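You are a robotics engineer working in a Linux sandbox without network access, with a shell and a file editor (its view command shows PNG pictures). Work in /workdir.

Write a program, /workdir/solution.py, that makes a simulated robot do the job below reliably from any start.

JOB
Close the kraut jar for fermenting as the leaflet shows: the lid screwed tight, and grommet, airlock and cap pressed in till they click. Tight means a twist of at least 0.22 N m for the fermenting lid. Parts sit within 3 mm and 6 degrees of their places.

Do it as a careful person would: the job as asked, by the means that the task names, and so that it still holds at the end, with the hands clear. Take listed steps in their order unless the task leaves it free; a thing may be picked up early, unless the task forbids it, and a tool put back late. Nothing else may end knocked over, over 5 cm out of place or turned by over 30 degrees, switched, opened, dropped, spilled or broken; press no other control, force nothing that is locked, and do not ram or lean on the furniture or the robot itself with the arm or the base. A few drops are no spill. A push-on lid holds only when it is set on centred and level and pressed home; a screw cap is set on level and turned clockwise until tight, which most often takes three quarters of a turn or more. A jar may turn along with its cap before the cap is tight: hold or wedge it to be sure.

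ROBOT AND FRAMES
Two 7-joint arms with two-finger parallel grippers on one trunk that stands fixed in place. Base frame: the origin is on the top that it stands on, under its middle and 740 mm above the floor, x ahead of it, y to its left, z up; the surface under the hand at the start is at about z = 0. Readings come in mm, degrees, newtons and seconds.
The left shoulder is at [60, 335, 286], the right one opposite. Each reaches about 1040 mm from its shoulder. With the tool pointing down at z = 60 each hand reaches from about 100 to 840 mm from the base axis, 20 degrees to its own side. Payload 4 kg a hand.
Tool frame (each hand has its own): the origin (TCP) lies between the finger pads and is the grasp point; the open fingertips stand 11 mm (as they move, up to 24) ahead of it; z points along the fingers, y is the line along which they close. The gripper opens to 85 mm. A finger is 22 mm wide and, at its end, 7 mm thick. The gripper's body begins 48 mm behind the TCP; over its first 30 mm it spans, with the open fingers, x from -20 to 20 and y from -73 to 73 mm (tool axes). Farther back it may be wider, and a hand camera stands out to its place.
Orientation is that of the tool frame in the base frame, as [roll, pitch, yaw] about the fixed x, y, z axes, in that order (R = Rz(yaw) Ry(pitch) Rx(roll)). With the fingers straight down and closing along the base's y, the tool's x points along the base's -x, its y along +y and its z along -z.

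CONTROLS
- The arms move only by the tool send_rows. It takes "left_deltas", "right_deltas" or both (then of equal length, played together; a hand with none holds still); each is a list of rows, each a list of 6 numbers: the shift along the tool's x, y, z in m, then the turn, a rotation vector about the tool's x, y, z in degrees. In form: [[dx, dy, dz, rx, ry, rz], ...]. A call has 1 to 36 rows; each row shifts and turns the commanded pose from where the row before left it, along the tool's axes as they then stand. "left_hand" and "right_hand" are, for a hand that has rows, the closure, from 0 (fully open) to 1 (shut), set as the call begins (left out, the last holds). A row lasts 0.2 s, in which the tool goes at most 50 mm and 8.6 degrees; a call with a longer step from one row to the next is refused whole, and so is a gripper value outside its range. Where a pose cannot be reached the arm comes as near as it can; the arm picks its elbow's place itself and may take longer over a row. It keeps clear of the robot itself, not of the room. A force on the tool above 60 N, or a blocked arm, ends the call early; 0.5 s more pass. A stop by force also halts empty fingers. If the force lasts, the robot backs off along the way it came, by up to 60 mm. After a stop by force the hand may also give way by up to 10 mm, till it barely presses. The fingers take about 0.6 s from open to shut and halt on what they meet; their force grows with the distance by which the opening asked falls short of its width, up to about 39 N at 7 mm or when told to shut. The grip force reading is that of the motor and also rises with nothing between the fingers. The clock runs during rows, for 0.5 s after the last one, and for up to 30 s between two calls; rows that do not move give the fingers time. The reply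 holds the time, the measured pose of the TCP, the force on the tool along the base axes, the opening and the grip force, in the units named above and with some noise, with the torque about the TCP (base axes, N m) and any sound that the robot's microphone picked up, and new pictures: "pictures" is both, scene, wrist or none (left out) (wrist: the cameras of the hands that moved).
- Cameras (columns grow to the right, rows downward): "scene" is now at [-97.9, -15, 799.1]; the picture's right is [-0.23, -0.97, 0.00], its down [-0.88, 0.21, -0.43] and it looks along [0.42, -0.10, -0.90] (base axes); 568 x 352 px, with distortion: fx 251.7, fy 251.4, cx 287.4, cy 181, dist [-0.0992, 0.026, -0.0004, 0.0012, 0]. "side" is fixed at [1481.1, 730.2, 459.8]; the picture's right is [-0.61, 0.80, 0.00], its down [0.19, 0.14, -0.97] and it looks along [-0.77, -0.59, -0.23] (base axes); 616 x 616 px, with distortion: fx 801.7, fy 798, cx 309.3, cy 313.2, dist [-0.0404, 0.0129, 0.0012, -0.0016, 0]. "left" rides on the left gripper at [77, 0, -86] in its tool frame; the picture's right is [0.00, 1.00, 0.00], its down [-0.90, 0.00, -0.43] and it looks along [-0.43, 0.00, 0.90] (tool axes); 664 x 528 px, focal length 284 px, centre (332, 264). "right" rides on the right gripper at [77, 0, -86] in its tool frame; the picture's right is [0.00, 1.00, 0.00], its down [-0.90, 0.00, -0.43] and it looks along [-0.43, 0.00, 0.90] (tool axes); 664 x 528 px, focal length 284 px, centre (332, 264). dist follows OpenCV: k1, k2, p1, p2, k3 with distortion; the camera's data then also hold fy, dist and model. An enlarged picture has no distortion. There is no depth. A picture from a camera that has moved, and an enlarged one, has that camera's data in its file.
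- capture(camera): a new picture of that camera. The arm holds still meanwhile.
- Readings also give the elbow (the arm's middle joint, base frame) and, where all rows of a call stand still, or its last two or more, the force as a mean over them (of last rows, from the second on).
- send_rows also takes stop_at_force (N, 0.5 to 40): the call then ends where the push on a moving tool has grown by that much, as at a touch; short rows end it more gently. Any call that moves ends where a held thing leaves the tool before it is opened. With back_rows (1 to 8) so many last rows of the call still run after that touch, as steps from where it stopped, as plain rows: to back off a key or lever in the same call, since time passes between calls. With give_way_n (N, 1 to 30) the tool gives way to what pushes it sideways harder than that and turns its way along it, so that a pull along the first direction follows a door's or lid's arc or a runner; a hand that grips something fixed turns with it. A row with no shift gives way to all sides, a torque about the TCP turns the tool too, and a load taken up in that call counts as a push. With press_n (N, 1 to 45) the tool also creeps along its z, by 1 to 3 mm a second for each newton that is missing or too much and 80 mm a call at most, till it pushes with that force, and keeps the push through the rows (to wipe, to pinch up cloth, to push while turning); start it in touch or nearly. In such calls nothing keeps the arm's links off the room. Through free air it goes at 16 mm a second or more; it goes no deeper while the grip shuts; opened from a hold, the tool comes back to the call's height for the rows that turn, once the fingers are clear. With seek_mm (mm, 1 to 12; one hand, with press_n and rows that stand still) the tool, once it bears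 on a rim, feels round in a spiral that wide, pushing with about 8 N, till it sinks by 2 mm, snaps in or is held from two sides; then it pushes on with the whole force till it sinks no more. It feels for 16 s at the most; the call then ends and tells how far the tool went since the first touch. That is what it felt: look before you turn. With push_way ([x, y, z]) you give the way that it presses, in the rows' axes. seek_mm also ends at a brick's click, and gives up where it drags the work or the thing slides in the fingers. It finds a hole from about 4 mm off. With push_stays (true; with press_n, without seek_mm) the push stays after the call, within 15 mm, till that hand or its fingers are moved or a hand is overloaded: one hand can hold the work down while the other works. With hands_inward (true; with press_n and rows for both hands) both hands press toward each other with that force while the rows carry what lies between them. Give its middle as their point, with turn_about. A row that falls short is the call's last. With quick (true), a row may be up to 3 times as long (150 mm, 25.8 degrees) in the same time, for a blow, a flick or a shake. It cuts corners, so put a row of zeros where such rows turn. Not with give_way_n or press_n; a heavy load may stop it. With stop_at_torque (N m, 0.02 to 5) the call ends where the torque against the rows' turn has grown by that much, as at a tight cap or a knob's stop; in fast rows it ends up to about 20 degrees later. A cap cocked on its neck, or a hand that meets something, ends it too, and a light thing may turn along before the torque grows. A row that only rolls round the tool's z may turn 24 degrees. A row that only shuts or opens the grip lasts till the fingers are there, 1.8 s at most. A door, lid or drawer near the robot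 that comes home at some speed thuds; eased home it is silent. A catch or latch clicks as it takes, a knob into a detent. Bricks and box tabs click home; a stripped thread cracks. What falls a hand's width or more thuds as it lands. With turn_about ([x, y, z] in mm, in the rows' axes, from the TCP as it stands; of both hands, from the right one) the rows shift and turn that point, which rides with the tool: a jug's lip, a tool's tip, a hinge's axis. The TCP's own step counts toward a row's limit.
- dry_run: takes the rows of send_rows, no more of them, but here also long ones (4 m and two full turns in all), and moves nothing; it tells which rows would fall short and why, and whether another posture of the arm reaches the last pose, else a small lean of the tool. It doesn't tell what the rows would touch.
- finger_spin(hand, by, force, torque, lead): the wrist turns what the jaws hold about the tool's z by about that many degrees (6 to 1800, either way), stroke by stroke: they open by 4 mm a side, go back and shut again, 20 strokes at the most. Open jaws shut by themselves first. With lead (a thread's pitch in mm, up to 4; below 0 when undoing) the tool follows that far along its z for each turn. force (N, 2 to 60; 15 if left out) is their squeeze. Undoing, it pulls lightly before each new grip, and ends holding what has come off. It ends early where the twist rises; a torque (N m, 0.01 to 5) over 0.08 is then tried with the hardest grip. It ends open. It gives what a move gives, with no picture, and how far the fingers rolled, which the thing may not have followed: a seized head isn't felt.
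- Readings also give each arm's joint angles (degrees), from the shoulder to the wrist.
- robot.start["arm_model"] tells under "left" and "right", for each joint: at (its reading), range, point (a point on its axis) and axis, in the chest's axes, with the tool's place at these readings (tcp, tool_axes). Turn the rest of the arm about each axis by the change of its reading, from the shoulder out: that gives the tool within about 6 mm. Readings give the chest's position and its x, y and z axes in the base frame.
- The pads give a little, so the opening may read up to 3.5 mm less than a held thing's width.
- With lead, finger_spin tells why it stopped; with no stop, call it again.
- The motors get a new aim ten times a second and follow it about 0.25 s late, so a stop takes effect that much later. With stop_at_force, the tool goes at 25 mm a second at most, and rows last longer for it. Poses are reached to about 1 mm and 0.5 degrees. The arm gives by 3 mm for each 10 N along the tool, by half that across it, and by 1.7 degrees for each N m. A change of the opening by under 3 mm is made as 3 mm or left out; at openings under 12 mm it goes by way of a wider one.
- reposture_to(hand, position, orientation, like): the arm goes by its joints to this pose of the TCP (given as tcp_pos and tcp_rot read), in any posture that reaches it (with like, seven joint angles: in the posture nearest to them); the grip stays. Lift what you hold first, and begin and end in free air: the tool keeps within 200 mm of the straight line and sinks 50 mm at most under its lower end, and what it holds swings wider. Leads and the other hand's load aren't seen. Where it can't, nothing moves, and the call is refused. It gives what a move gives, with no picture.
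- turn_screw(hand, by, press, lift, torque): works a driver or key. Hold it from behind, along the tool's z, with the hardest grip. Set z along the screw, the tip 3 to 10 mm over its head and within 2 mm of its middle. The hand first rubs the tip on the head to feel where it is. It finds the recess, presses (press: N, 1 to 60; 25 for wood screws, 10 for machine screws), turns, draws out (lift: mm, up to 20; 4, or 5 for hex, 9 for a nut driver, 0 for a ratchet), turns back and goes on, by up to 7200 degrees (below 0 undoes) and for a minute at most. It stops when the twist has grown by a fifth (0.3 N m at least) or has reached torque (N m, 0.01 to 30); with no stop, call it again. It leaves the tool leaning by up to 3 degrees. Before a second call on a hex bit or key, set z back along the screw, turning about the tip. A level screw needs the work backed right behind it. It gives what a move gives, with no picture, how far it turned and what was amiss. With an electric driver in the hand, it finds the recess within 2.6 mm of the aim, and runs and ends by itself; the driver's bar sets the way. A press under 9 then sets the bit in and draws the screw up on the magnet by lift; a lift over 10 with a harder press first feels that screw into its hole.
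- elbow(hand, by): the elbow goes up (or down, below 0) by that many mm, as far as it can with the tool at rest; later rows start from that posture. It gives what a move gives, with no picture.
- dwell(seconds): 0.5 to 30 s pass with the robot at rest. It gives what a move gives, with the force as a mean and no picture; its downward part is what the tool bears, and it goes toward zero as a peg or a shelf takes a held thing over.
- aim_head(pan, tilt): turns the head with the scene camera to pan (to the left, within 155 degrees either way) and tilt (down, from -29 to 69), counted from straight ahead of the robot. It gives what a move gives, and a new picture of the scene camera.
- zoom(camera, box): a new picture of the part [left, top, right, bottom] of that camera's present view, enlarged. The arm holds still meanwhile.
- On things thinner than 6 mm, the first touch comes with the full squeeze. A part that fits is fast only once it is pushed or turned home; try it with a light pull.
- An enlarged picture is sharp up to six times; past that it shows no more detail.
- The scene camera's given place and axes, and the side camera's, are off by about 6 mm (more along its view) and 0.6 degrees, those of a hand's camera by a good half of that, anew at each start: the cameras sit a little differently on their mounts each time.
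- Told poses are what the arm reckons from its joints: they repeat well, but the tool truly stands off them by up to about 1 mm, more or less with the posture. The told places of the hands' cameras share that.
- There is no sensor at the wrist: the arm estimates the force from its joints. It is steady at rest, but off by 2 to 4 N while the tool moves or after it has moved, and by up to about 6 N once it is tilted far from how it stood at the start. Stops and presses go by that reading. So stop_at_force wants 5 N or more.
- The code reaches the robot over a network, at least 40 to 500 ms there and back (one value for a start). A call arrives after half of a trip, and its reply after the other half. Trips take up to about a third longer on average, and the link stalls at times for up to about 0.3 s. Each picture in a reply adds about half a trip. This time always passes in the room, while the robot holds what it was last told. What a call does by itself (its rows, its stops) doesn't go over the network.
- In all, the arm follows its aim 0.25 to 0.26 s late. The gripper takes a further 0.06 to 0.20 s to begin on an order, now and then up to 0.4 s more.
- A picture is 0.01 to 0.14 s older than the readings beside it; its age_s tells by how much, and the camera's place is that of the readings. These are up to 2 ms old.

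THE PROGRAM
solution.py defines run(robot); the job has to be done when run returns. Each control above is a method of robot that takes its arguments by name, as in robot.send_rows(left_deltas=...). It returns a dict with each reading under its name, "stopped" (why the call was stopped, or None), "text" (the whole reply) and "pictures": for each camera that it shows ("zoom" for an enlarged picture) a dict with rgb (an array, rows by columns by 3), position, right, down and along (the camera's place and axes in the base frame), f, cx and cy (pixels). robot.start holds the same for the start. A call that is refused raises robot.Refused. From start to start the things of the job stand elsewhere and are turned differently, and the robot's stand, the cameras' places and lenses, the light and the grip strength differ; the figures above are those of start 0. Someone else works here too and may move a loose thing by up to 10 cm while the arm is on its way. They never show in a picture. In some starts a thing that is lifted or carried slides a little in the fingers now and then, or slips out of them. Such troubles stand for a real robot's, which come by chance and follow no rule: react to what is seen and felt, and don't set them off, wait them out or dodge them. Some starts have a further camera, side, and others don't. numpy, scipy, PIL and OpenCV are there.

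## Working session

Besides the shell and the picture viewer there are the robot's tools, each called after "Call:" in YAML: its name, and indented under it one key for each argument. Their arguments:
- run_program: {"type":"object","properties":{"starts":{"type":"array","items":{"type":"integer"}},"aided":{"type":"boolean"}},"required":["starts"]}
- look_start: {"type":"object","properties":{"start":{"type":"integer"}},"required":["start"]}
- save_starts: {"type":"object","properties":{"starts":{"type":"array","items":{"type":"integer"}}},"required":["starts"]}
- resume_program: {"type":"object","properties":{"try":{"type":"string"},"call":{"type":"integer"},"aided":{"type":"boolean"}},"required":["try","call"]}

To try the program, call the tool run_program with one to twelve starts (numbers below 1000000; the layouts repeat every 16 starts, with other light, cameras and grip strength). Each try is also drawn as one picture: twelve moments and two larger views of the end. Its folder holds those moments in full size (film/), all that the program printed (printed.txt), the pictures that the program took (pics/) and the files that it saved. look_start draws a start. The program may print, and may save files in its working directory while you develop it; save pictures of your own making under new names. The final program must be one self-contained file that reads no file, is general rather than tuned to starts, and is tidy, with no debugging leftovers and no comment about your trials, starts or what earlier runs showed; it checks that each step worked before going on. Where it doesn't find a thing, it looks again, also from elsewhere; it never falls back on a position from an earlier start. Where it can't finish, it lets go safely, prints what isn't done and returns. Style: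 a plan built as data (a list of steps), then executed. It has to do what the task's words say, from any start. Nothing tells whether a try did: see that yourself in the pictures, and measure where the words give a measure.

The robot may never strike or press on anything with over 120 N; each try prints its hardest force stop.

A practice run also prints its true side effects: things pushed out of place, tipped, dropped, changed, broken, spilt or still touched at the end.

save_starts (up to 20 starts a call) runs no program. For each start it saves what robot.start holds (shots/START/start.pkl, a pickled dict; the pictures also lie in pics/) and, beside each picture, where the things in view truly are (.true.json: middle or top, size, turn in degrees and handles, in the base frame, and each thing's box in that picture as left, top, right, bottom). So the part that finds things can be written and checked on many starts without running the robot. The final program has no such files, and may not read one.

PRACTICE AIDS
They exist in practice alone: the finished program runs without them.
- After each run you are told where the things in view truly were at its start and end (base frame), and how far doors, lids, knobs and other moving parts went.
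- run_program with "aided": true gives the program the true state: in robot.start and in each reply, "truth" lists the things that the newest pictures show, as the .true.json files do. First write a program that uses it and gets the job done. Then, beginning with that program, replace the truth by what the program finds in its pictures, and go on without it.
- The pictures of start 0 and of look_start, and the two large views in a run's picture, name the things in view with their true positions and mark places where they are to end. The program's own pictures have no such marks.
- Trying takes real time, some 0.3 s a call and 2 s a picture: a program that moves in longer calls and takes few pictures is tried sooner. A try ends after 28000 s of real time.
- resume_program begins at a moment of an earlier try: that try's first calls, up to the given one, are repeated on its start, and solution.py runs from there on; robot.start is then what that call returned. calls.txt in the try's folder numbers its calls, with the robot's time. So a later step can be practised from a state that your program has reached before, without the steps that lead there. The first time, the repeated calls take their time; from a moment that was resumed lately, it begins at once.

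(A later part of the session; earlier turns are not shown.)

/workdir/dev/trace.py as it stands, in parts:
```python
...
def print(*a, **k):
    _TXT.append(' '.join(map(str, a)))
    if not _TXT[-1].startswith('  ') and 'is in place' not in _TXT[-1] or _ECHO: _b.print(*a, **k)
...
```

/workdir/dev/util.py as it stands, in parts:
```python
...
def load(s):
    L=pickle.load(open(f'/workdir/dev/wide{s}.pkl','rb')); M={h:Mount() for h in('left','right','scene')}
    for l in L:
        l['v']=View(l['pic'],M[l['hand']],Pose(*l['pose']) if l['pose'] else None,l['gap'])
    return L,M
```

```bash
cd /workdir/dev; cat p6_room.py; cat p2b_parts.py; cat chk.py refs.py calls.py trace.py
```

```text
# ----------------------------------------------------------------------------- room to move

class Solid:
    """A box, or with one number for its plan a cylinder, between two heights of a frame."""

    def __init__(self, frame, plan, low, high):
        self.frame = frame @ Pose(UP * (low + high) / 2)
        self.half = np.r_[plan, (high - low) / 2]
        self.extent = np.abs(self.frame.R) @ self.half[[0, -2, -1]]

    @classmethod
    def rod(cls, a, b, radius):
        return cls(Pose(a, turn_onto(UP, b - a)), radius, -0.7 * radius, np.linalg.norm(b - a) + 0.7 * radius)

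    def distance(self, points):
        local = np.abs(self.frame.local(points))
        if len(self.half) == 2:
            local = np.c_[np.hypot(local[:, 0], local[:, 1]), local[:, 2]]
        over = local - self.half
        return np.linalg.norm(np.maximum(over, 0), axis=1) + np.minimum(over.max(1), 0)


def clearance(solids, points, radii=0.0, enough=40.0):
    """The least distance between solids and balls, counted up to what is enough."""
    low, high = points.min(0) - np.max(radii) - enough, points.max(0) + np.max(radii) + enough
    near = [s for s in solids if (s.frame.p + s.extent > low).all() and (s.frame.p - s.extent < high).all()]
    return min([enough] + [(solid.distance(points) - radii).min() for solid in near])


def solids_of(thing, pose):
    shape = thing.shape
    if thing is JAR:
        rails = [Solid(pose, plan, 0, 29) for plan in ((65, 40), (40, 65))]
        return rails + [Solid(pose, (48, 48), 0, 108), Solid(pose, 42, 0, 135)]
    if thing is LEAFLET:
        sheet = pose @ Pose(R=turn_onto(UP, vec(0, shape.depth, shape.height)))
        behind = pose @ Pose((0, 300, 0))
        return [Solid(sheet @ Pose((0, 50, 0)), (shape.radius + 12, 62), 0, np.hypot(shape.depth, shape.height) + 12),
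                Solid(behind, (shape.radius + 60, 105), 0, 1500)]
    if isinstance(shape, Prism):
        return [Solid(pose, shape.offsets[:2], 0, shape.height)]
    return [Solid(pose, r, z, z_next + 1) for (r, z), (r_next, z_next) in zip(shape.profile, shape.profile[1:])
            if r == r_next > 0 and z_next > z]


HEAD_POLE = [Solid(Pose(), 53, 0, 60), Solid(Pose((-30, 0, 0)), (100, 29), 0, 105),
             Solid.rod(vec(0, 0, 100), vec(-90, 0, 780), 30), Solid(Pose((-110, 0, 0)), 100, 700, 900)]
CAMERA_BOXES = np.array([[(40, -15, -120), (99, 15, -83)], [(-45, -46, -165), (81, 46, -135)],
                         [(-56, -25, -122), (40, 25, -81)]])


def hand_cloud(gap, part=None, held=None):
    """Points (x, y, z, radius) that stand for a gripper and what it holds, in the tool frame."""
    pieces = []
    for low, high in np.concatenate([finger_boxes(gap), CAMERA_BOXES]):
        slim = low[2] > -35 and high[2] > 0
        counts = np.ceil((high - low) / (9 if slim else 21)).astype(int) + 1
        grid = np.stack(np.meshgrid(*map(np.linspace, low, high, counts)), -1).reshape(-1, 3)
        pieces.append(np.c_[grid, np.full(len(grid), 0 if slim else 4)])
    if part is not None:
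        rims = held.carry(np.vstack([ring(r, z, 16)[0] for r, z in part.shape.profile]))
        pieces.append(np.c_[rims, np.zeros(len(rims))])
    return np.vstack(pieces)


@dataclass
class Reach:
    """A checked way for an arm to a tool pose: straight in from the hover pose."""

    arm: Arm
    tool: Pose
    hover: Pose
    posture: np.ndarray
    cost: float
    opening: float = 85.0

    def sight(self, target, solids):
        """By how much the camera's line of sight to a target clears the solids, from the hover pose."""
        return clearance(solids, np.linspace(self.hover.carry((77, 0, -86)), target, 30))


class Room:
    """Where everything is, and the ways for the arms through it."""

    def __init__(self, arms):
        self.arms, self.where, self.stack = arms, {}, [JAR]
        self.marks = [arm.chain.shoulder[:2] for arm in arms]
        # Walls may stand close outside the shoulders, and shelves hang above the elbows.
        self.bounds = [Solid(Pose((0, y + out * np.sign(y), 0)), (length, 200), low, 1500)
                       for _, y in self.marks for out, length, low in ((305, 420, 0), (125, 2000, 800))]

    @staticmethod
    def aloft(arm, distance, inward):
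        """The posture with the elbow up and the hand high, this far from the shoulder and turned toward the middle."""
        shoulder = arm.chain.shoulder
        yaw = -inward * np.sign(shoulder[1])
        return arm.chain.solve(Pose(shoulder * [1, 1, 0] + heading(yaw) * distance + UP * 400, hand_axes(yaw)))

    def parking(self, arm):
        return self.aloft(arm, 245, 10)

    def note(self, thing, pose):
        self.where[thing] = pose
        corners = pose.carry(thing.shape.faces[0]) if thing is LEAFLET else [pose.p]
        self.marks += [corner[:2] for corner in corners]

    def beyond_known(self, points):
        """How far points lie outside the part of the table that things were seen on, where walls may stand."""
        hull = cv2.convexHull(np.array(self.marks + [(0, 0)], np.float32))[:, 0].astype(float)
        normals = (np.roll(hull, -1, 0) - hull)[:, ::-1] * [1, -1]
        normals /= np.linalg.norm(normals, axis=1, keepdims=True)
        return (points[:, :2] @ normals.T - (normals * hull).sum(1)).max(1)

    def solids(self, arm, skip=()):
        """All that the arm has to keep off while the other arm is parked."""
        solids = HEAD_POLE + self.bounds
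        solids += [solid for thing, pose in self.where.items() if thing not in skip for solid in solids_of(thing, pose)]
        for other in self.arms:
            solids.append(Solid(Pose(other.chain.shoulder * [1, 1, 0]), 52, 0, other.chain.shoulder[2]))
            if other is not arm:
                (points,), _, (tool,) = other.chain.place([self.parking(other)])
                joints = [*points[1::2], tool.p - 100 * tool.z]
                solids += [Solid.rod(a, b, 70) for a, b in zip(joints, joints[1:])]
                solids += [Solid(tool @ Pose((22, 0, 0)), (82, 50), -170, -75), Solid(tool, (40, 80), -110, 30)]
        return solids

    def leeway(self, arm, postures, cloud, solids, tools=None):
        """Over some postures: the least distance to a solid, the least height, the most beyond the known table."""
        joints, _, reckoned = arm.chain.place(postures)
        tools = tools or reckoned
        shoulder, elbow, wrist = joints[:, 1], joints[:, 3], joints[:, 5]
        flange = np.array([tool.p - 145 * tool.z for tool in tools])
        links = np.vstack([a + share * (b - a) for a, b, start in ((shoulder, elbow, 0.45), (elbow, wrist, 0), (wrist, flange, 0))
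                           for share in np.linspace(start, 1, 6)])
        hand = np.vstack([tool.carry(cloud[:, :3]) for tool in tools])
        bodies = (links, np.repeat([58, 54, 46], 6 * len(tools))), (hand, np.tile(cloud[:, 3], len(tools)))
        return (min(clearance(solids, points, radii) for points, radii in bodies),
                min((points[:, 2] - radii).min() for points, radii in bodies),
                max((self.beyond_known(points) + radii).max() for points, radii in bodies))

    def reach(self, arm, tool, hover, cloud, solids, least=3.0):
        """The way from a hover pose to a tool pose with its cost, or None where it is out of reach or blocked."""
        tools = [hover.nudged(hover.step_to(tool) * share) for share in (0, 0.4, 0.7, 1)]
        hand, radii = np.vstack([pose.carry(cloud[:, :3]) for pose in tools]), np.tile(cloud[:, 3], len(tools))
        hand_clear, best = clearance(solids, hand, radii), None
        if hand_clear < least or (hand[:, 2] - radii).min() < -0.5:
            return None
        for swivel in (0, 20, -20, 40, -40):
            if best is not None and best.cost < 0.25 * abs(swivel) + 10 + max(0, 30 - hand_clear):
                break
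            postures = [arm.chain.solve(hover, swivel)]
            for pose in tools[1:]:
                postures.append(None if postures[-1] is None else arm.chain.solve(pose, swivel, postures[-1]))
            if postures[-1] is None or np.abs(np.diff(postures, axis=0)).max() > 30:
                continue
            clear, height, beyond = self.leeway(arm, postures, cloud[::9], solids, tools)
            margin, bent = min(map(arm.chain.margin, postures)), min(abs(q[3]) for q in postures)
            if clear >= least and height > -0.5 and beyond < 260 and bent > 14:
                cost = (max(0, 30 - min(clear, hand_clear)) + 0.6 * max(0, 25 - margin) + 0.5 * max(0, 45 - bent)
                        + 0.25 * abs(swivel) + 0.15 * max(0, beyond - 60) + 0.02 * abs(postures[0][6]))
                if best is None or cost < best.cost:
                    best = Reach(arm, tool, hover, postures[0], cost)
        return best

    def stopovers(self, arm, ends):
        """Postures that a route may pass: its ends raised and drawn in, and high ones with the fingers down."""
        chain, found = arm.chain, []
        for posture, tool in zip(ends, chain.place(ends)[2]):
            inward = unit((chain.shoulder - tool.p) * [1, 1, 0])
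            for rise, back in ((60, 0), (150, 0), (260, 0), (60, 80), (150, 150), (100, -100)):
                found.append(chain.solve(tool.shifted(UP * rise + inward * back), chain.swivel(posture), posture))
            for distance, turned in product((320, 500), (-bearing(-inward) * np.sign(chain.shoulder[1]), 25)):
                found.append(np.r_[self.aloft(arm, distance, turned)[:6], posture[6]])
        return [posture for posture in found if posture is not None]

    def route(self, arm, start, goal, cloud, skip=(), barred=(), margin=30.0):
        """Postures that lead to the goal by straight lines in the joints, clear of everything; None if there are none."""
        solids = self.solids(arm, skip)
        ends = [start, goal, self.parking(arm)]
        nodes = ends + self.stopovers(arm, ends)
        at_ends = np.array([self.leeway(arm, [end], cloud, solids) for end in ends])

        def free(a, b):
            if any(np.abs(nodes[a] - one).max() < 3 and np.abs(nodes[b] - other).max() < 3 for one, other in barred):
                return False
            touched = at_ends[[end for end in range(3) if end in (a, b)]]
            count = int((np.abs(nodes[b] - nodes[a]) / (4, 4, 4, 4, 6, 6, 12)).max()) + 2
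            clear, height, beyond = self.leeway(arm, np.linspace(nodes[a], nodes[b], count), cloud, solids)
            return (clear >= min([margin, *touched[:, 0] - 3]) and height >= min([margin + 20, *touched[:, 1] - 3])
                    and beyond <= max(130, *at_ends[:, 2]) + 55 - margin)

        queue, done = [(0.0, [0])], set()
        while queue:
            _, way = heapq.heappop(queue)
            if way[-1] in done or (len(way) > 1 and not free(*way[-2:])):
                continue
            if way[-1] == 1:
                return [nodes[index] for index in way[1:]]
            done.add(way[-1])
            for onward in set(range(len(nodes))) - done:
                longer = way + [onward]
                hops = np.abs(np.diff([nodes[index] for index in longer + [1]], axis=0))
                heapq.heappush(queue, (hops.max(1).sum() + 0.2 * hops.sum() + 25 * len(longer), longer))
        return None


# ----------------------------------------------------------------------------- ways to take and to put a part

YAWS = range(0, 360, 15)
HOVER = 85.0


def stands(pose):
    return pose.z[2] > 0.9


def lies(pose):
    return abs(pose.z[2]) <= 0.9


def grasps(part, pose, lean, roll, shift, opening):
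    """Tool poses that take a part where it rests. The wrist leans and shifts along the fingers' width;
    round a lying part it rolls."""
    grip = part.grip
    point = pose.carry(UP * grip.level)
    depth = grip.bite if stands(pose) else point[2] - (3.5 if lies(pose) else 1.5)
    for yaw in bearing(pose.z) + vec(0, 180) if lies(pose) else YAWS:
        R = turn(pose.z * roll) @ hand_axes(yaw, lean)
        sine, cosine, below = abs(R[2, 0]) + 1e-6, -R[2, 2], depth - (opening / 2 + 7) * abs(R[2, 1])
        aside = -np.sign(R[2, 0]) * np.clip(11 - (below - grip.bite * cosine) / sine, 0, 11 * sine)
        bite = min(grip.bite, (below - (11 - abs(aside)) * sine) / cosine)
        for beside in {grip.beside, -grip.beside} if bite > 0.5 and abs(aside + shift) < 9.5 else ():
            yield Pose(point - R @ vec(aside + shift, beside, tip_reach(grip.width) - bite), R)


def ways_to_take(room, part, pose, leans, slack=18.0):
    """All checked reaches for a part at a pose, the best first; slack is the play between it and the open fingers."""
    opening, found = part.grip.width + slack, []
    cloud, skip = hand_cloud(opening), [part] + (room.stack if pose.p[2] > 60 else [])
    rolls = (0, 22, -22) if slack < 10 and lies(pose) else (0,)
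    shifts = (0, 6, -6) if slack < 10 and part.shape.radius < 22 else (0,)
    for arm in room.arms:
        solids = room.solids(arm, skip)
        for lean, roll, shift in product(leans, rolls, shifts):
            for tool in grasps(part, pose, lean, roll, shift, opening):
                reach = room.reach(arm, tool, tool.shifted(-HOVER * tool.z), cloud, solids)
                if reach is not None:
                    reach.cost += max(0, 25 - reach.sight(pose.carry(part.shape.middle), solids))
                    reach.cost += 0.015 * np.abs(reach.posture - arm.posture).sum()
                    reach.cost += (0.9 if stands(pose) else 0.15) * abs(lean) + 0.5 * abs(roll) + 1.5 * abs(shift)
                    reach.opening = opening
                    found.append(reach)
    return sorted(found, key=lambda reach: reach.cost)


def can_be_righted(room, part, pose):
    return any(reach.tool.z @ pose.z < 0 and reach.cost < 45 for reach in ways_to_take(room, part, pose, (45, -45)))


def way_to_put(room, arm, start, part, held, goal, rise):
    """The best reach with a clear route that brings a held part down to a goal, which may turn about the upright.
    A part that is laid on its side has to lie so that it can be stood up next."""
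    from_above = (goal @ held.inverse()).z[2] < -0.85
    solids = room.solids(arm, [part] + (room.stack if from_above and goal.p[2] > 60 else []))
    cloud, found = hand_cloud(part.grip.width + 10), []
    for yaw in YAWS:
        placed = goal.nudged(np.r_[0, 0, 0, UP * yaw], part.shape.middle)
        tool = placed @ held.inverse()
        reach = room.reach(arm, tool, tool.shifted(UP * rise), cloud, solids)
        if reach is not None and (part is CUP or not lies(goal) or can_be_righted(room, part, placed)):
            reach.cost += 0.02 * np.abs(reach.posture - start).sum()
            found.append(reach)
    laden = hand_cloud(part.grip.width, part, held)
    return next((reach for reach in sorted(found, key=lambda reach: reach.cost)[:5]
                 if room.route(arm, start, reach.posture, laden, [part])
                 and room.route(arm, reach.posture, room.parking(arm), cloud, [part])), None)


def free_places(room, arm, part):
    """Open places on the table that are easy to reach, the best first."""
    places = np.mgrid[150:700:25, -300:301:25, 15:16].reshape(3, -1).T.astype(float)
    solids = room.solids(arm, [part])
    space = np.min([solid.distance(places) for solid in solids], 0) - part.shape.radius
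    costs = (np.maximum(0, 90 - space) + np.maximum(0, 180 - np.linalg.norm(places - room.where[JAR].p, axis=1))
             + sum(0.3 * np.maximum(0, np.abs(np.linalg.norm((places - a.chain.shoulder)[:, :2], axis=1) - 450) - 80)
                   * (1 if a is arm else 0.3) for a in room.arms))
    usable = (space > 25) & (room.beyond_known(places) < -10)
    return places[usable][np.argsort(costs[usable])] * [1, 1, 0]


# ----------------------------------------------------------------------------- the things of the job

@dataclass(frozen=True)
class Grip:
    """Where the fingers take a part: the height on its axis, the width there and how far the tips reach past.
    A ring is taken by its wall, beside the axis, and rubber squashes between the pads."""

    level: float
    width: float
    bite: float
    beside: float = 0.0
    squashes: float = 0.0


@dataclass(frozen=True, eq=False)
class Thing:
    """A thing's look: colour holds ranges of hue, saturation and brightness; tilts are the ways it can rest."""

    name: str
    shape: Shape
    colour: tuple
    tilts: tuple = (0,)
    grip: Grip = None
    dark_hole: bool = False

    @property
    def loose(self):
        return self.grip is not None


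SOFT = "soft"
WHITE = ((-60, 300), (0, 0.22), (0.85, 3))
JAR = Thing("jar", Prism(square(44, 20.5), 85, [ring(37, 135), ring(41, 135), ring(37, 106)], foot=False),
            ((-55, 4), (0.2, 0.9), (0.3, 1.6)))
LEAFLET = Thing("leaflet", Board(420, 151, 265), WHITE)
BLOCK = Thing("block", Prism(square(35), 24, [ring(5.75, 24)]), ((20, 32), (0.5, 0.7), (0.6, 1.25)), dark_hole=True)
PLATE = Thing("plate", Round((0, 0), (33, 0), (33, 4), (6, 4, SOFT), (6, 38.5), (4.5, 40), (0, 40)),
              WHITE, (0, 128), Grip(28, 12, 10))
WEIGHT = Thing("weight", Round((7, 0), (21, 0), (21, 26), (7, 26)),
               ((14, 31), (0.56, 0.95), (0.4, 1.2)), (0, 90), Grip(20, 42, 6), dark_hole=True)
SEAL = Thing("seal", Round((32.5, 0), (35.5, 0), (35.5, 9.5, SOFT), (41, 9.5), (41, 11.5), (32.5, 11.5)),
             ((16, 34), (0.66, 1), (1.0, 3)), (0, 180), Grip(9, 10.8, 6, beside=35.6))
LID = Thing("lid", Round((42, 0), (47, 0), (47, 20), (23, 20), (23, 38), (10.2, 38), (8.9, 36.5), (8.9, 17), (42, 17)),
            ((75, 140), (0.25, 1), (0.2, 1.5)), (0, 180), Grip(30, 46, 7.5))
GROMMET = Thing("grommet", Round((5, 0), (7, 0), (8, 1), (8, 10, SOFT), (14, 10), (14, 20), (6.9, 20), (5.3, 18.5, SOFT)),
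                ((-60, 300), (0, 1), (0, 0.48)), (0, 90, 180), Grip(15, 28, 3.5, squashes=10))
CUP = Thing("cup", Round((0, 0), (3.8, 0), (5, 1.2), (5, 20), (19, 20), (19, 69.2), (18.2, 70, SOFT), (16.8, 70, SOFT),
                         (16, 69.2), (16, 23), (5, 23), (5, 62), (3.5, 63.5, SOFT), (0, 63.5)),
            ((-60, 300), (0, 0.26), (0.6, 3)), (90, 180), Grip(47, 38, 12))
BELL = Thing("bell", Round((8.5, 0), (10.9, 0), (10.9, 30.7), (9.7, 32), (0, 32), (0, 29), (8.5, 29)),
             ((35, 56), (0.52, 1), (0.7, 3)), (0, 90, 180), Grip(26, 22, 6))
CAP = Thing("cap", Round((19.5, 0), (23, 0), (23, 11.7), (21.8, 13), (0, 13), (0, 10), (19.5, 10)),
            ((-12, 17), (0.62, 1), (0.5, 3)), (0, 180), Grip(7, 46, 5))
ON_TABLE = (LID, SEAL, CAP, BELL, PLATE, CUP, GROMMET, BLOCK, WEIGHT)
import pickle,glob,sys
for f in sorted(glob.glob('/workdir/runs/%s*/rec.pkl'%sys.argv[1])):
    L=pickle.load(open(f,'rb'))
    a=[i for i,l in enumerate(L) if isinstance(l[2],dict) and ('leant' in l[2].get('text','') or 'hardest' in l[2].get('text',''))]; b=[i for i,l in enumerate(L) if isinstance(l[2],str)]
    if a or b: print(f.split('/')[-2],'leant',a,'refused',b)
import sys,pickle,glob,numpy as np
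np.set_printoptions(precision=0,suppress=True,linewidth=200)
L=pickle.load(open(glob.glob('/workdir/runs/%s*'%sys.argv[1])[0]+'/rec.pkl','rb'))
for i in range(int(sys.argv[2]),min(len(L),int(sys.argv[3])+1)):
    n,k,r=L[i]
    if n=='reposture_to':
        h=k['hand']
        print(i,h,np.array(k['position']),np.array(k['orientation']),'like',np.array(k['like']),'->',r if isinstance(r,str) else (np.array(r[h+'_joint angles']),r['t'],str(r['stopped'] or '')[:60]))
import sys,pickle,glob,numpy as np
from scipy.spatial.transform import Rotation as Ro
np.set_printoptions(precision=2,suppress=True,linewidth=200)
L=pickle.load(open(glob.glob('/workdir/runs/%s*'%sys.argv[1])[0]+'/rec.pkl','rb'))
for i in range(int(sys.argv[2]),int(sys.argv[3])+1):
    n,k,r=L[i]
    if isinstance(r,str) or n in('zoom','capture'): print(i,n,r if isinstance(r,str) else ''); continue
    h=k.get('hand') or ('left' if 'left_deltas' in k or k.get('camera')=='left' else 'right')
    R=Ro.from_euler('xyz',r[h+'_tcp_rot'],degrees=True).as_matrix(); rows=k.get(h+'_deltas')
    print(i,n[:5],h[0],r['t'],r[h+'_tcp_pos'],'x',R[:,0],'z',R[:,2],'F',r[h+'_wrist_force'],'T',r[h+'_ft_torque'],'gap',r[h+'_finger_gap'],rows and len(rows),{a:b for a,b in k.items() if a in('press_n','stop_at_force',h+'_hand')},r.get('heard') or '',str(r.get('stopped') or '')[:60])


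# ===== DEV TRACE =====
import pickle as _pk, time as _tm, traceback as _tb
np.set_printoptions(precision=1, suppress=True, linewidth=200)
_run = run; _CAP = 650; _PICS = 45
import builtins as _b
_TXT = []
def print(*a, **k):
    _TXT.append(' '.join(map(str, a)))
    if not _TXT[-1].startswith('  ') and 'is in place' not in _TXT[-1] or _ECHO: _b.print(*a, **k)
_ECHO = False
class _Rec:
    def __init__(s, robot):
        s.r, s.Refused, s.start, s.log, s.t = robot, robot.Refused, robot.start, [], 0
        s.log.append(('start', {}, s.pack(robot.start)))
    def pack(s, r):
        r = dict(r)
        r['pictures'] = {k: dict(p, rgb=None) for k, p in (r.get('pictures') or {}).items()}
        return r
    def __getattr__(s, name):
        def f(**k):
            if len(s.log) > _CAP or (name == 'capture' and sum(l[0] == 'capture' for l in s.log) > _PICS): raise RuntimeError('dev cap')
            try: r = getattr(s.r, name)(**k)
            except s.Refused as e:
                s.log.append((name, k, str(e))); print('   REFUSED', name, e); raise
            s.log.append((name, k, s.pack(r))); s.t = r.get('t', s.t)
            h = k.get('hand') or ('left' if 'left_deltas' in k else 'right')
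            if r.get('stopped') or r.get('heard') or 'press_n' in k or name == 'finger_spin':
                print('     #%d %s %s%s' % (len(s.log) - 1, name, 'press %s ' % k['press_n'] if 'press_n' in k else '', r[h + '_tcp_pos']), 'F', r[h + '_wrist_force'], 'gap', r[h + '_finger_gap'], r.get('heard') or '', r.get('fingers rolled') or '', str(r.get('stopped') or '')[:90])
            return r
        return f
_R = [None]
def _pp(p): return '%s tilt %.1f' % (p.p, angle_between(p.z, UP))
def _wrap(cls, name, after):
    f = getattr(cls, name)
    def g(self, *a, **k):
        r = f(self, *a, **k); after(self, r, *a, **k); return r
    setattr(cls, name, g)
def _say(*a): print('  #%d t%.0f' % (len(_R[0].log) - 1, _R[0].t), *a)
def _stock(s, r, *a):
    for th, p in s.room.where.items(): _say('stock', th.name, p.carry(th.shape.middle), round(bearing(p.z if abs(p.z[2]) < .9 else p.R[:, 0])))
    _say('offsets', [(a.side, s.offsets[a], a.mount.error) for a in s.arms])
_wrap(Crew, 'take_stock', _stock)
_m = Crew.measure
def _measure(s, arm, th):
    old = s.known(arm, th); r = _m(s, arm, th); _say('measure', arm.side, th.name, '%.2f' % r, _pp(s.known(arm, th)), 'change', s.known(arm, th).p - old.p); return r
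Crew.measure = _measure
_h = Crew.measure_in_hand
def _hand(s, arm):
    old = arm.held; r = _h(s, arm); _say('in hand', arm.part.name, '%.2f' % r, 'slid', arm.held.p - old.p, 'tipped', old.step_to(arm.held)[3:], 'gap', arm.gap); return r
Crew.measure_in_hand = _hand
_wrap(Crew, 'inspect', lambda s, r, part, *a: _say('inspect', part.name, '%.2f' % r, _pp(s.known(s.active, part)), 'from jar', (s.room.where[part].p - s.room.where[JAR].p)[:2]))
_wrap(Crew, 'make_sure', lambda s, r, th, m, g: _say('make sure', th.name, m, r and _pp(s.room.where[th])))
_wrap(Job, 'plan_take', lambda s, r, st: _say('plan', st.part.name, r.arm.side, 'cost %.0f lean %.0f open %.0f' % (r.cost, angle_between(r.tool.z, -UP), r.opening), r.posture.round()))
_wrap(Job, 'set_down', lambda s, r, arm: _say('set down'))
_wrap(Arm, 'grip', lambda s, r, part, pose: _say('grip', part.name, s.gap, s.reading('grip_force'), s.pose.p, s.held.p))
def run(robot):
    global _ECHO; _ECHO = type(robot).__name__ == 'Fake'
    rec = _R[0] = _Rec(robot); t0 = _tm.process_time()
    try: _run(rec)
    except Exception: _tb.print_exc(file=__import__('sys').stdout)
    finally:
        if type(robot).__name__ != 'Fake': _pk.dump(rec.log, open('rec.pkl', 'wb')); open('trace.txt', 'w').write('\n'.join(_TXT))
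        print('calls', len(rec.log), 'robot t', rec.t, 'cpu %.0f' % (_tm.process_time() - t0), 'heard', [(i, l[2]['heard']) for i, l in enumerate(rec.log) if isinstance(l[2], dict) and l[2].get('heard')])
```

```bash
cd /workdir; python3 dev/chk.py 037; python3 dev/refs.py 037_start116 0 8; cat runs/037_start116/printed.txt
```

```text
037_start116 leant [2, 3, 4, 5] refused []
1 right [ 345. -250.  470.] [-170.   10. -107.] like [-66. -21. -44.  87. -26.  97. -91.] -> (array([-66., -21., -44.,  87., -26.,  97., -91.]), 3.2, '')
2 right [ 407. -267.  488.] [-165.    3.  -44.] like [-23.   1. -22.  75. -13.  97. -45.] -> (array([-51., -15., -36.,  83., -22.,  97., -75.]), 5.1, 'stopped (right hand): the arm was blocked; the commanded pos')
3 right [ 318. -270.  450.] [-171.   -1.  -39.] like [-20. -12. -18.  91. -11.  94. -38.] -> (array([-20., -12., -18.,  91., -11.,  94., -38.]), 8.0, '')
4 right [ 301. -286.  400.] [180.  -0.  10.] like [10. -9. -0. 98. -0. 92. -0.] -> (array([ 9., -9., -0., 98., -0., 92.,  0.]), 10.9, '')
5 left [301. 286. 400.] [-180.   -0.  -10.] like [10. -9.  0. 98. -0. 92. -0.] -> (array([  7., -10.,  -2.,  98.,  -1.,  91.,   1.]), 18.7, '')
the right arm was stopped (right hand): the arm was blocked; the commanded pose is now the measured one
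not done: plate, weight, plate, seal, plate, lid, grommet, cup, bell, cap
calls 6 robot t 18.7 cpu 0 heard []
```

```bash
cd /workdir; python3 - <<'E'
import pickle
L=pickle.load(open('runs/037_start116/rec.pkl','rb'))
for i in (0,1,2,3): print(i, L[i][2].get('text','')[:1200]); print()
for s in ('036_start100',):
    L=pickle.load(open('runs/%s/rec.pkl'%s,'rb'))
    print(L[0][2]['right_joint angles'],L[0][2]['right_elbow'],L[0][2]['right_tcp_pos'])
E
python3 dev/refs.py 036_start100 0 6; ls runs/037_start116/film runs/037_start116/pics
```

```text
0 t: 0.0
left_tcp_pos: [441.7, 128.6, 297.8]
left_tcp_rot: [-180.0, 0.0, 180.0]
left_wrist_force: [0.0, 0.0, 0.0]
left_ft_torque: [0.0, 0.0, 0.0]
left_finger_gap: 85.1
left_grip_force: 0.0
left_joint angles: [-0.5, 22.5, -41.1, 86.0, 15.0, 77.0, 138.1]
left_elbow: [217.2, 337.9, 676.0]
right_tcp_pos: [374.2, -267.6, 323.8]
right_tcp_rot: [-180.0, 0.1, -180.0]
right_wrist_force: [0.0, 0.0, 0.0]
right_ft_torque: [0.0, 0.0, 0.0]
right_finger_gap: 85.1
right_grip_force: 0.0
right_joint angles: [-109.0, -42.1, -66.1, 100.1, -38.3, 97.9, -136.3]
right_elbow: [144.0, -55.9, 594.1]
chest position: [0.1, 0.1, 285.8]
chest axes: [[1.0, 0.0, 0.0], [0.0, 1.0, 0.0], [0.0, 0.0, 1.0]]
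head pan, tilt: [2.3, 58.0]

1 t: 3.2
left_tcp_pos: [441.7, 128.6, 297.8]
left_tcp_rot: [-180.0, 0.0, 180.0]
left_wrist_force: [0.2, -0.1, 0.0]
left_ft_torque: [0.01, 0.03, 0.0]
left_finger_gap: 85.1
left_grip_force: 0.0
left_joint angles: [-0.5, 22.5, -41.1, 86.0, 15.0, 77.0, 138.1]
left_elbow: [217.2, 337.9, 676.0]
right_tcp_pos: [345.0, -250.1, 469.9]
right_tcp_rot: [-169.8, 10.5, -107.2]
right_wrist_force: [1.3, 0.1, -0.8]
right_ft_torque: [0.0, 0.29, -0.01]
right_finger_gap: 85.1
right_grip_force: 0.1
right_joint angles: [-66.2, -20.8, -43.9, 87.4, -25.8, 97.3, -90.8]
right_elbow: [-9.0, -192.0, 676.9]
chest position: [0.1, 0.1, 285.8]
chest axes: [[1.0, 0.0, 0.0], [0.0, 1.0, 0.0], [0.0, 0.0, 1.0]]
head pan, tilt: [2.3, 58.0]

2 t: 5.1
left_tcp_pos: [441.8, 128.5, 297.8]
left_tcp_rot: [-180.0, 0.0, 180.0]
left_wrist_force: [0.0, 0.1, 0.0]
left_ft_torque: [-0.01, -0.01, 0.0]
left_finger_gap: 85.1
left_grip_force: 0.0
left_joint angles: [-0.5, 22.5, -41.1, 86.0, 15.0, 77.0, 138.1]
left_elbow: [217.2, 337.9, 676.0]
right_tcp_pos: [349.1, -252.3, 492.3]
right_tcp_rot: [-165.9, 8.7, -83.6]
right_wrist_force: [0.9, -0.2, 0.4]
right_ft_torque: [-0.01, 0.26, 0.12]
right_finger_gap: 85.1
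right_grip_force: 0.1
right_joint angles: [-50.6, -14.6, -36.5, 83.4, -21.7, 97.1, -75.3]
right_elbow: [-15.2, -250.0, 692.0]
the right forearm leant on something, up to 60 N
chest position: [0.1, 0.1, 285.8]
chest axes: [[1.0, 0.0, 0.0], [0.0, 1.0, -0.0002], [0.0, 0.0002, 1.0]]
head pan, tilt: [2.3, 58.0]
hardest press of base, trunk or arm so far: 39 N
stops so far: 1
stopped (right hand): the arm was blocked; the commanded pose is now the measured one

3 t: 8.0
left_tcp_pos: [441.7, 128.6, 297.8]
left_tcp_rot: [-180.0, 0.0, 180.0]
left_wrist_force: [-0.1, 0.0, 0.0]
left_ft_torque: [-0.01, -0.02, 0.0]
left_finger_gap: 85.1
left_grip_force: 0.0
left_joint angles: [-0.5, 22.5, -41.1, 86.0, 15.0, 77.0, 138.1]
left_elbow: [217.2, 337.9, 676.0]
right_tcp_pos: [318.0, -269.9, 449.7]
right_tcp_rot: [-170.6, -0.9, -38.3]
right_wrist_force: [1.0, -1.1, -1.3]
right_ft_torque: [0.22, 0.23, 0.14]
right_finger_gap: 85.1
right_grip_force: 0.0
right_joint angles: [-19.9, -12.1, -18.0, 90.7, -10.8, 94.3, -37.5]
right_elbow: [-26.2, -304.7, 697.1]
the right forearm leant on something, up to 10 N
chest position: [0.1, 0.1, 285.8]
chest axes: [[1.0, 0.0, 0.0], [0.0, 1.0, 0.0], [0.0, 0.0, 1.0]]
head pan, tilt: [2.3, 58.0]
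hardest press of base, trunk or arm so far: 39 N
stops so far: 1

[-1.6, 2.3, -14.6, 90.4, 0.6, 87.4, 167.0] [75.2, -335.9, 705.9] [379.8, -259.0, 382.5]
1 right [ 501. -168.  400.] [180.  -0.  20.] like [20. 22. -0. 62. -0. 96. -0.] -> (array([20., 22., -1., 62.,  0., 96.,  0.]), 9.4, '')
2 right [ 301. -286.  400.] [-180.    0.   10.] like [10. -9. -0. 98. -0. 92. -0.] -> (array([ 13., -10.,   2.,  98.,   0.,  92.,  -0.]), 12.2, '')
4 left [501. 168. 400.] [180.  -0. -20.] like [20. 22.  0. 62. -0. 96.  0.] -> (array([21., 22.,  1., 62., -1., 96.,  1.]), 21.2, '')
5 left [301. 286. 400.] [180.  -0. -10.] like [10. -9.  0. 98. -0. 92.  0.] -> (array([ 10., -10.,  -0.,  98.,  -0.,  92.,   0.]), 23.9, '')
runs/037_start116/film:
00_0s.png
01_0s.png
02_5s.png
03_5s.png
04_5s.png
05_11s.png
06_11s.png
07_19s.png
08_19s.png
09_19s.png
10_19s.png
11_19s.png

runs/037_start116/pics:
000_left.json
000_left.png
000_right.json
000_right.png
000_scene.json
000_scene.png
000_side.json
000_side.png
```

View /workdir/runs/037_start116/film.png

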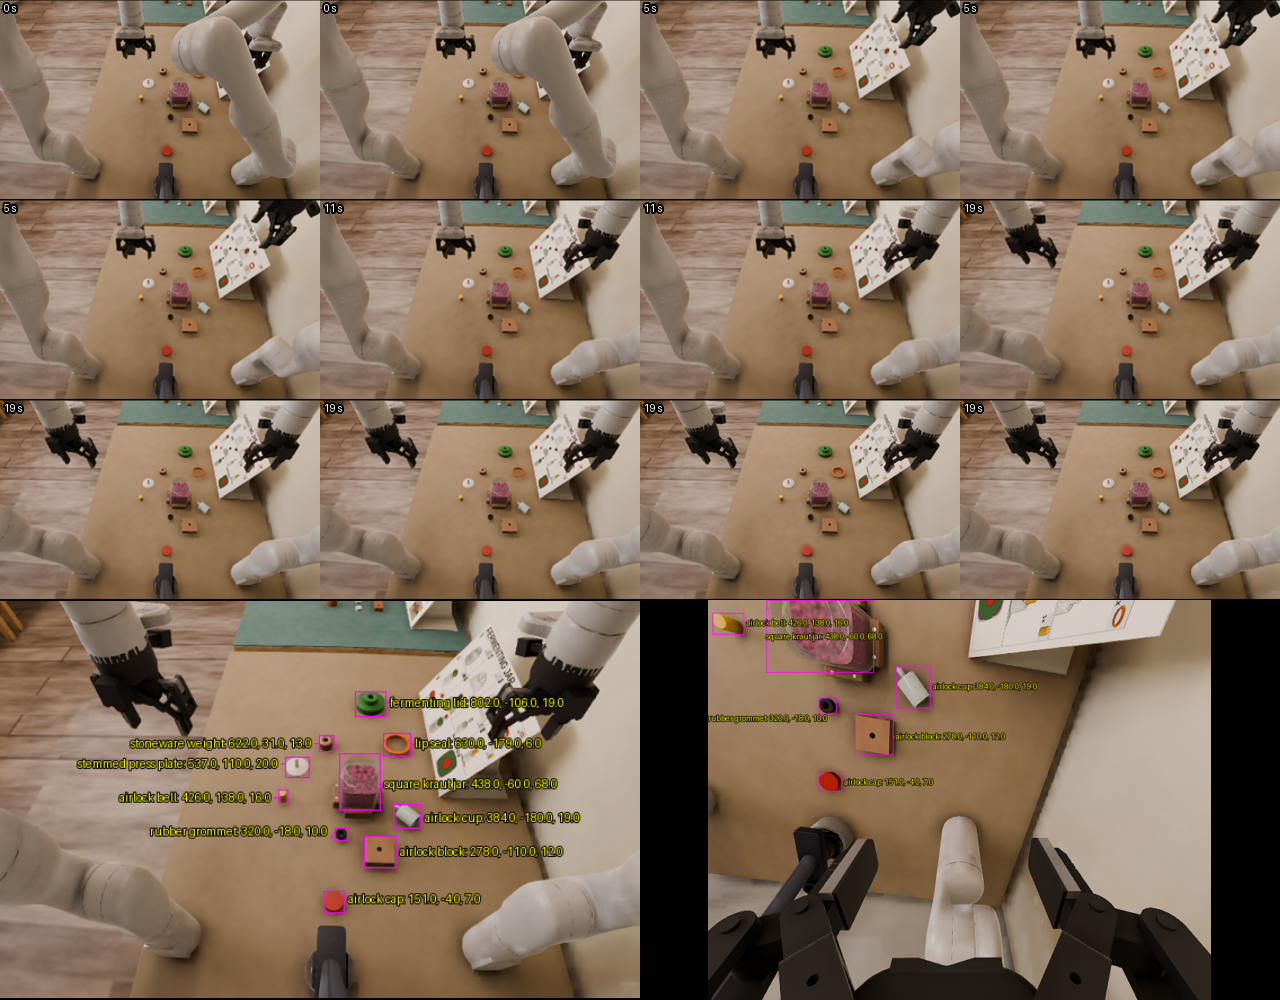

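View /workdir/runs/037_start116/pics/000_side.png

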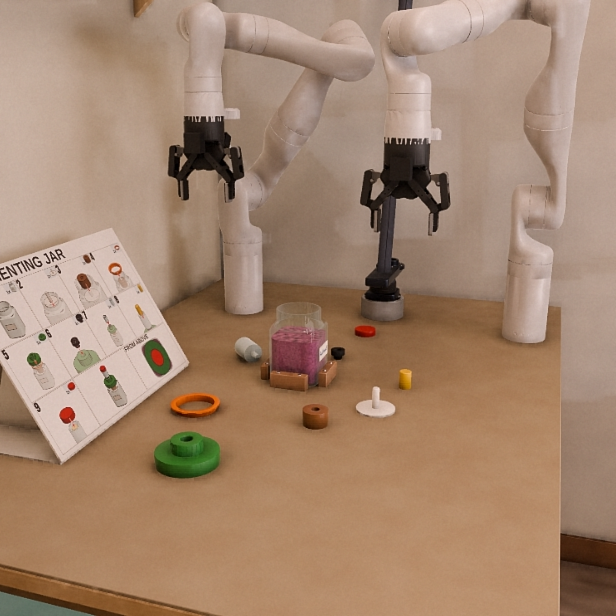

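```bash
cd /workdir; ls shots | tr '\n' ' '; python3 - <<'E'
import pickle,glob
seen={}
for f in sorted(glob.glob('runs/*/rec.pkl')):
    s=int(f.split('start')[1].split('/')[0])
    if s in seen: continue
    try: L=pickle.load(open(f,'rb'))
    except Exception: continue
    if L[0][2]['t']>0: continue
    seen[s]=L[0][2]
for f in glob.glob('shots/*/start.pkl'):
    s=int(f.split('/')[1]); seen.setdefault(s,pickle.load(open(f,'rb')))
import numpy as np
np.set_printoptions(precision=0,suppress=True,linewidth=200)
for s in sorted(seen):
    r=seen[s]; print(s,s%16,'R',np.array(r['right_joint angles']),np.array(r['right_tcp_pos']),'L',np.array(r['left_joint angles']),np.array(r['left_tcp_pos']))
E
```

```text
0 1 10 11 12 13 14 15 2 3 4 5 6 7 8 9 0 0 R [-27.  32. -68.  80.  29.  87. 141.] [ 491. -234.  324.] L [ -0.  14. -30.  83.   7.  85. 150.] [425. 177. 360.]
1 1 R [-14.  18. -51.  81.  14.  88. 143.] [ 426. -172.  370.] L [ 16.   9. -23.  84.   4.  88. 140.] [359. 113. 382.]
2 2 R [-19.  26. -48.  84.  19.  79. 150.] [ 490. -235.  298.] L [ -8.  16. -43.  83.  11.  85. 145.] [428. 169. 354.]
3 3 R [  9.  21. -28.  86.  10.  75. 142.] [ 444. -120.  292.] L [ -4.  18. -37.  93.  11.  73. 146.] [428. 169. 288.]
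4 4 R [  36.   30.   63.   87.  -27.   80. -151.] [ 513. -356.  279.] L [ 25.  13. -18.  84.   4.  84. 136.] [369.  74. 354.]
5 5 R [-25.  24. -49.  90.  18.  75. 154.] [ 475. -266.  283.] L [-14.  18. -52.  81.  14.  88. 144.] [425. 176. 371.]
6 6 R [ -9.  18. -45.  86.  13.  82. 144.] [ 428. -168.  335.] L [ 20.   9. -20.  86.   3.  85. 140.] [361. 105. 367.]
7 7 R [  8.   7. -12.  90.   2.  82. 161.] [ 405. -218.  353.] L [ -2.   8. -24.  88.   3.  84. 158.] [407. 214. 361.]
8 8 R [  0.  20. -36.  89.  12.  75. 142.] [ 437. -142.  291.] L [-35.  19. -70.  95.  18.  79. 142.] [405. 220. 316.]
9 9 R [  1.  21. -39.  82.  13.  82. 140.] [ 441. -131.  327.] L [-30.  33. -73.  81.  32.  89. 139.] [486. 244. 327.]
10 10 R [ 15.   3. -18.  92.   1.  85. 147.] [ 343. -155.  368.] L [  5.  15. -26.  80.   7.  86. 149.] [431. 159. 362.]
11 11 R [-23.  25. -51.  86.  20.  78. 150.] [ 484. -248.  295.] L [-10.  18. -47.  87.  14.  80. 143.] [429. 166. 326.]
12 12 R [-20.  28. -53.  83.  23.  80. 146.] [ 495. -226.  295.] L [ -0.  18. -35.  86.  10.  80. 145.] [433. 154. 323.]
13 13 R [  5.   8. -15.  90.   2.  83. 160.] [ 406. -216.  353.] L [  1.  17. -32.  86.   9.  80. 147.] [432. 158. 326.]
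14 14 R [-36.  20. -75.  87.  19.  88. 142.] [ 406. -217.  364.] L [  8.   6. -28.  88.   3.  87. 144.] [350. 138. 380.]
15 15 R [  5.  23. -36.  86.  14.  76. 139.] [ 445. -117.  289.] L [  1.  14. -28.  90.   7.  78. 150.] [425. 176. 317.]
96 0 R [-29.  29. -67.  81.  27.  87. 144.] [ 483. -248.  330.] L [ 17.  10. -23.  89.   4.  82. 139.] [361. 107. 348.]
97 1 R [-34.  28. -66.  86.  25.  83. 147.] [ 472. -270.  318.] L [-30.  23. -75.  81.  22.  92. 137.] [416. 196. 381.]
98 2 R [-38.  31. -77.  83.  30.  89. 143.] [ 469. -276.  340.] L [ 37.  12.  -4.  82.   1.  86. 139.] [369.  71. 362.]
99 3 R [ 18.   9. -23.  83.   4.  89. 140.] [ 360. -108.  385.] L [-23.  32. -62.  82.  28.  83. 141.] [496. 223. 304.]
100 4 R [ -2.   2. -15.  90.   1.  87. 167.] [ 380. -259.  382.] L [ 18.  22. -21.  76.   8.  83. 141.] [451.  85. 326.]
101 5 R [  3.   6. -15.  92.   2.  82. 162.] [ 399. -230.  351.] L [ 17.  11. -24.  86.   5.  84. 138.] [363. 102. 357.]
102 6 R [-24.  25. -55.  79.  21.  86. 150.] [ 486. -244.  341.] L [ -0.  20. -37.  90.  12.  74. 142.] [436. 145. 287.]
103 7 R [  7.   9. -15.  88.   2.  83. 158.] [ 413. -203.  356.] L [ -8.  21. -49.  83.  16.  83. 139.] [436. 148. 334.]
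104 8 R [-27.  32. -68.  80.  30.  87. 141.] [ 491. -233.  323.] L [-12.  31. -48.  81.  23.  79. 144.] [508. 193. 282.]
105 9 R [-10.  19. -48.  83.  14.  84. 142.] [ 431. -160.  347.] L [ 12.   4. -22.  88.   2.  88. 146.] [346. 149. 387.]
106 10 R [ -5.  18. -41.  84.  12.  83. 144.] [ 432. -159.  341.] L [ -2.  21. -41.  88.  14.  76. 140.] [437. 143. 296.]
107 11 R [ -8.  17. -43.  83.  12.  84. 144.] [ 429. -165.  351.] L [-22.  17. -57.  85.  14.  86. 144.] [417. 194. 357.]
108 12 R [ 14.   2. -17.  93.   0.  85. 149.] [ 338. -166.  371.] L [  3.  13. -25.  88.   6.  80. 151.] [424. 178. 332.]
109 13 R [ -1.   6. -19.  94.   2.  80. 162.] [ 398. -231.  341.] L [ 19.  10. -22.  85.   4.  86. 140.] [361. 106. 368.]
110 14 R [ -3.  19. -41.  82.  12.  83. 142.] [ 435. -149.  340.] L [  0.  18. -37.  79.  11.  86. 144.] [437. 144. 355.]
111 15 R [ -9.  19. -45.  91.  14.  76. 142.] [ 429. -165.  299.] L [  9.   5. -26.  87.   2.  88. 145.] [347. 145. 388.]
112 0 R [ -9.  18. -45.  85.  13.  82. 144.] [ 429. -166.  336.] L [  4.  13. -24.  86.   5.  82. 152.] [424. 178. 343.]
113 1 R [ -8.  20. -46.  88.  15.  78. 141.] [ 434. -156.  308.] L [ 20.   2. -11.  92.   0.  86. 149.] [338. 164. 376.]
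114 2 R [-11.  14. -41.  86.   9.  84. 150.] [ 419. -191.  356.] L [ 24.  12. -18.  83.   4.  86. 138.] [366.  85. 367.]
115 3 R [  9.  22. -30.  83.  11.  78. 140.] [ 447. -110.  302.] L [-19.  30. -53.  84.  24.  78. 145.] [497. 220. 282.]
116 4 R [-109.  -42.  -66.  100.  -38.   98. -136.] [ 374. -268.  324.] L [ -0.  22. -41.  86.  15.  77. 138.] [442. 129. 298.]
```

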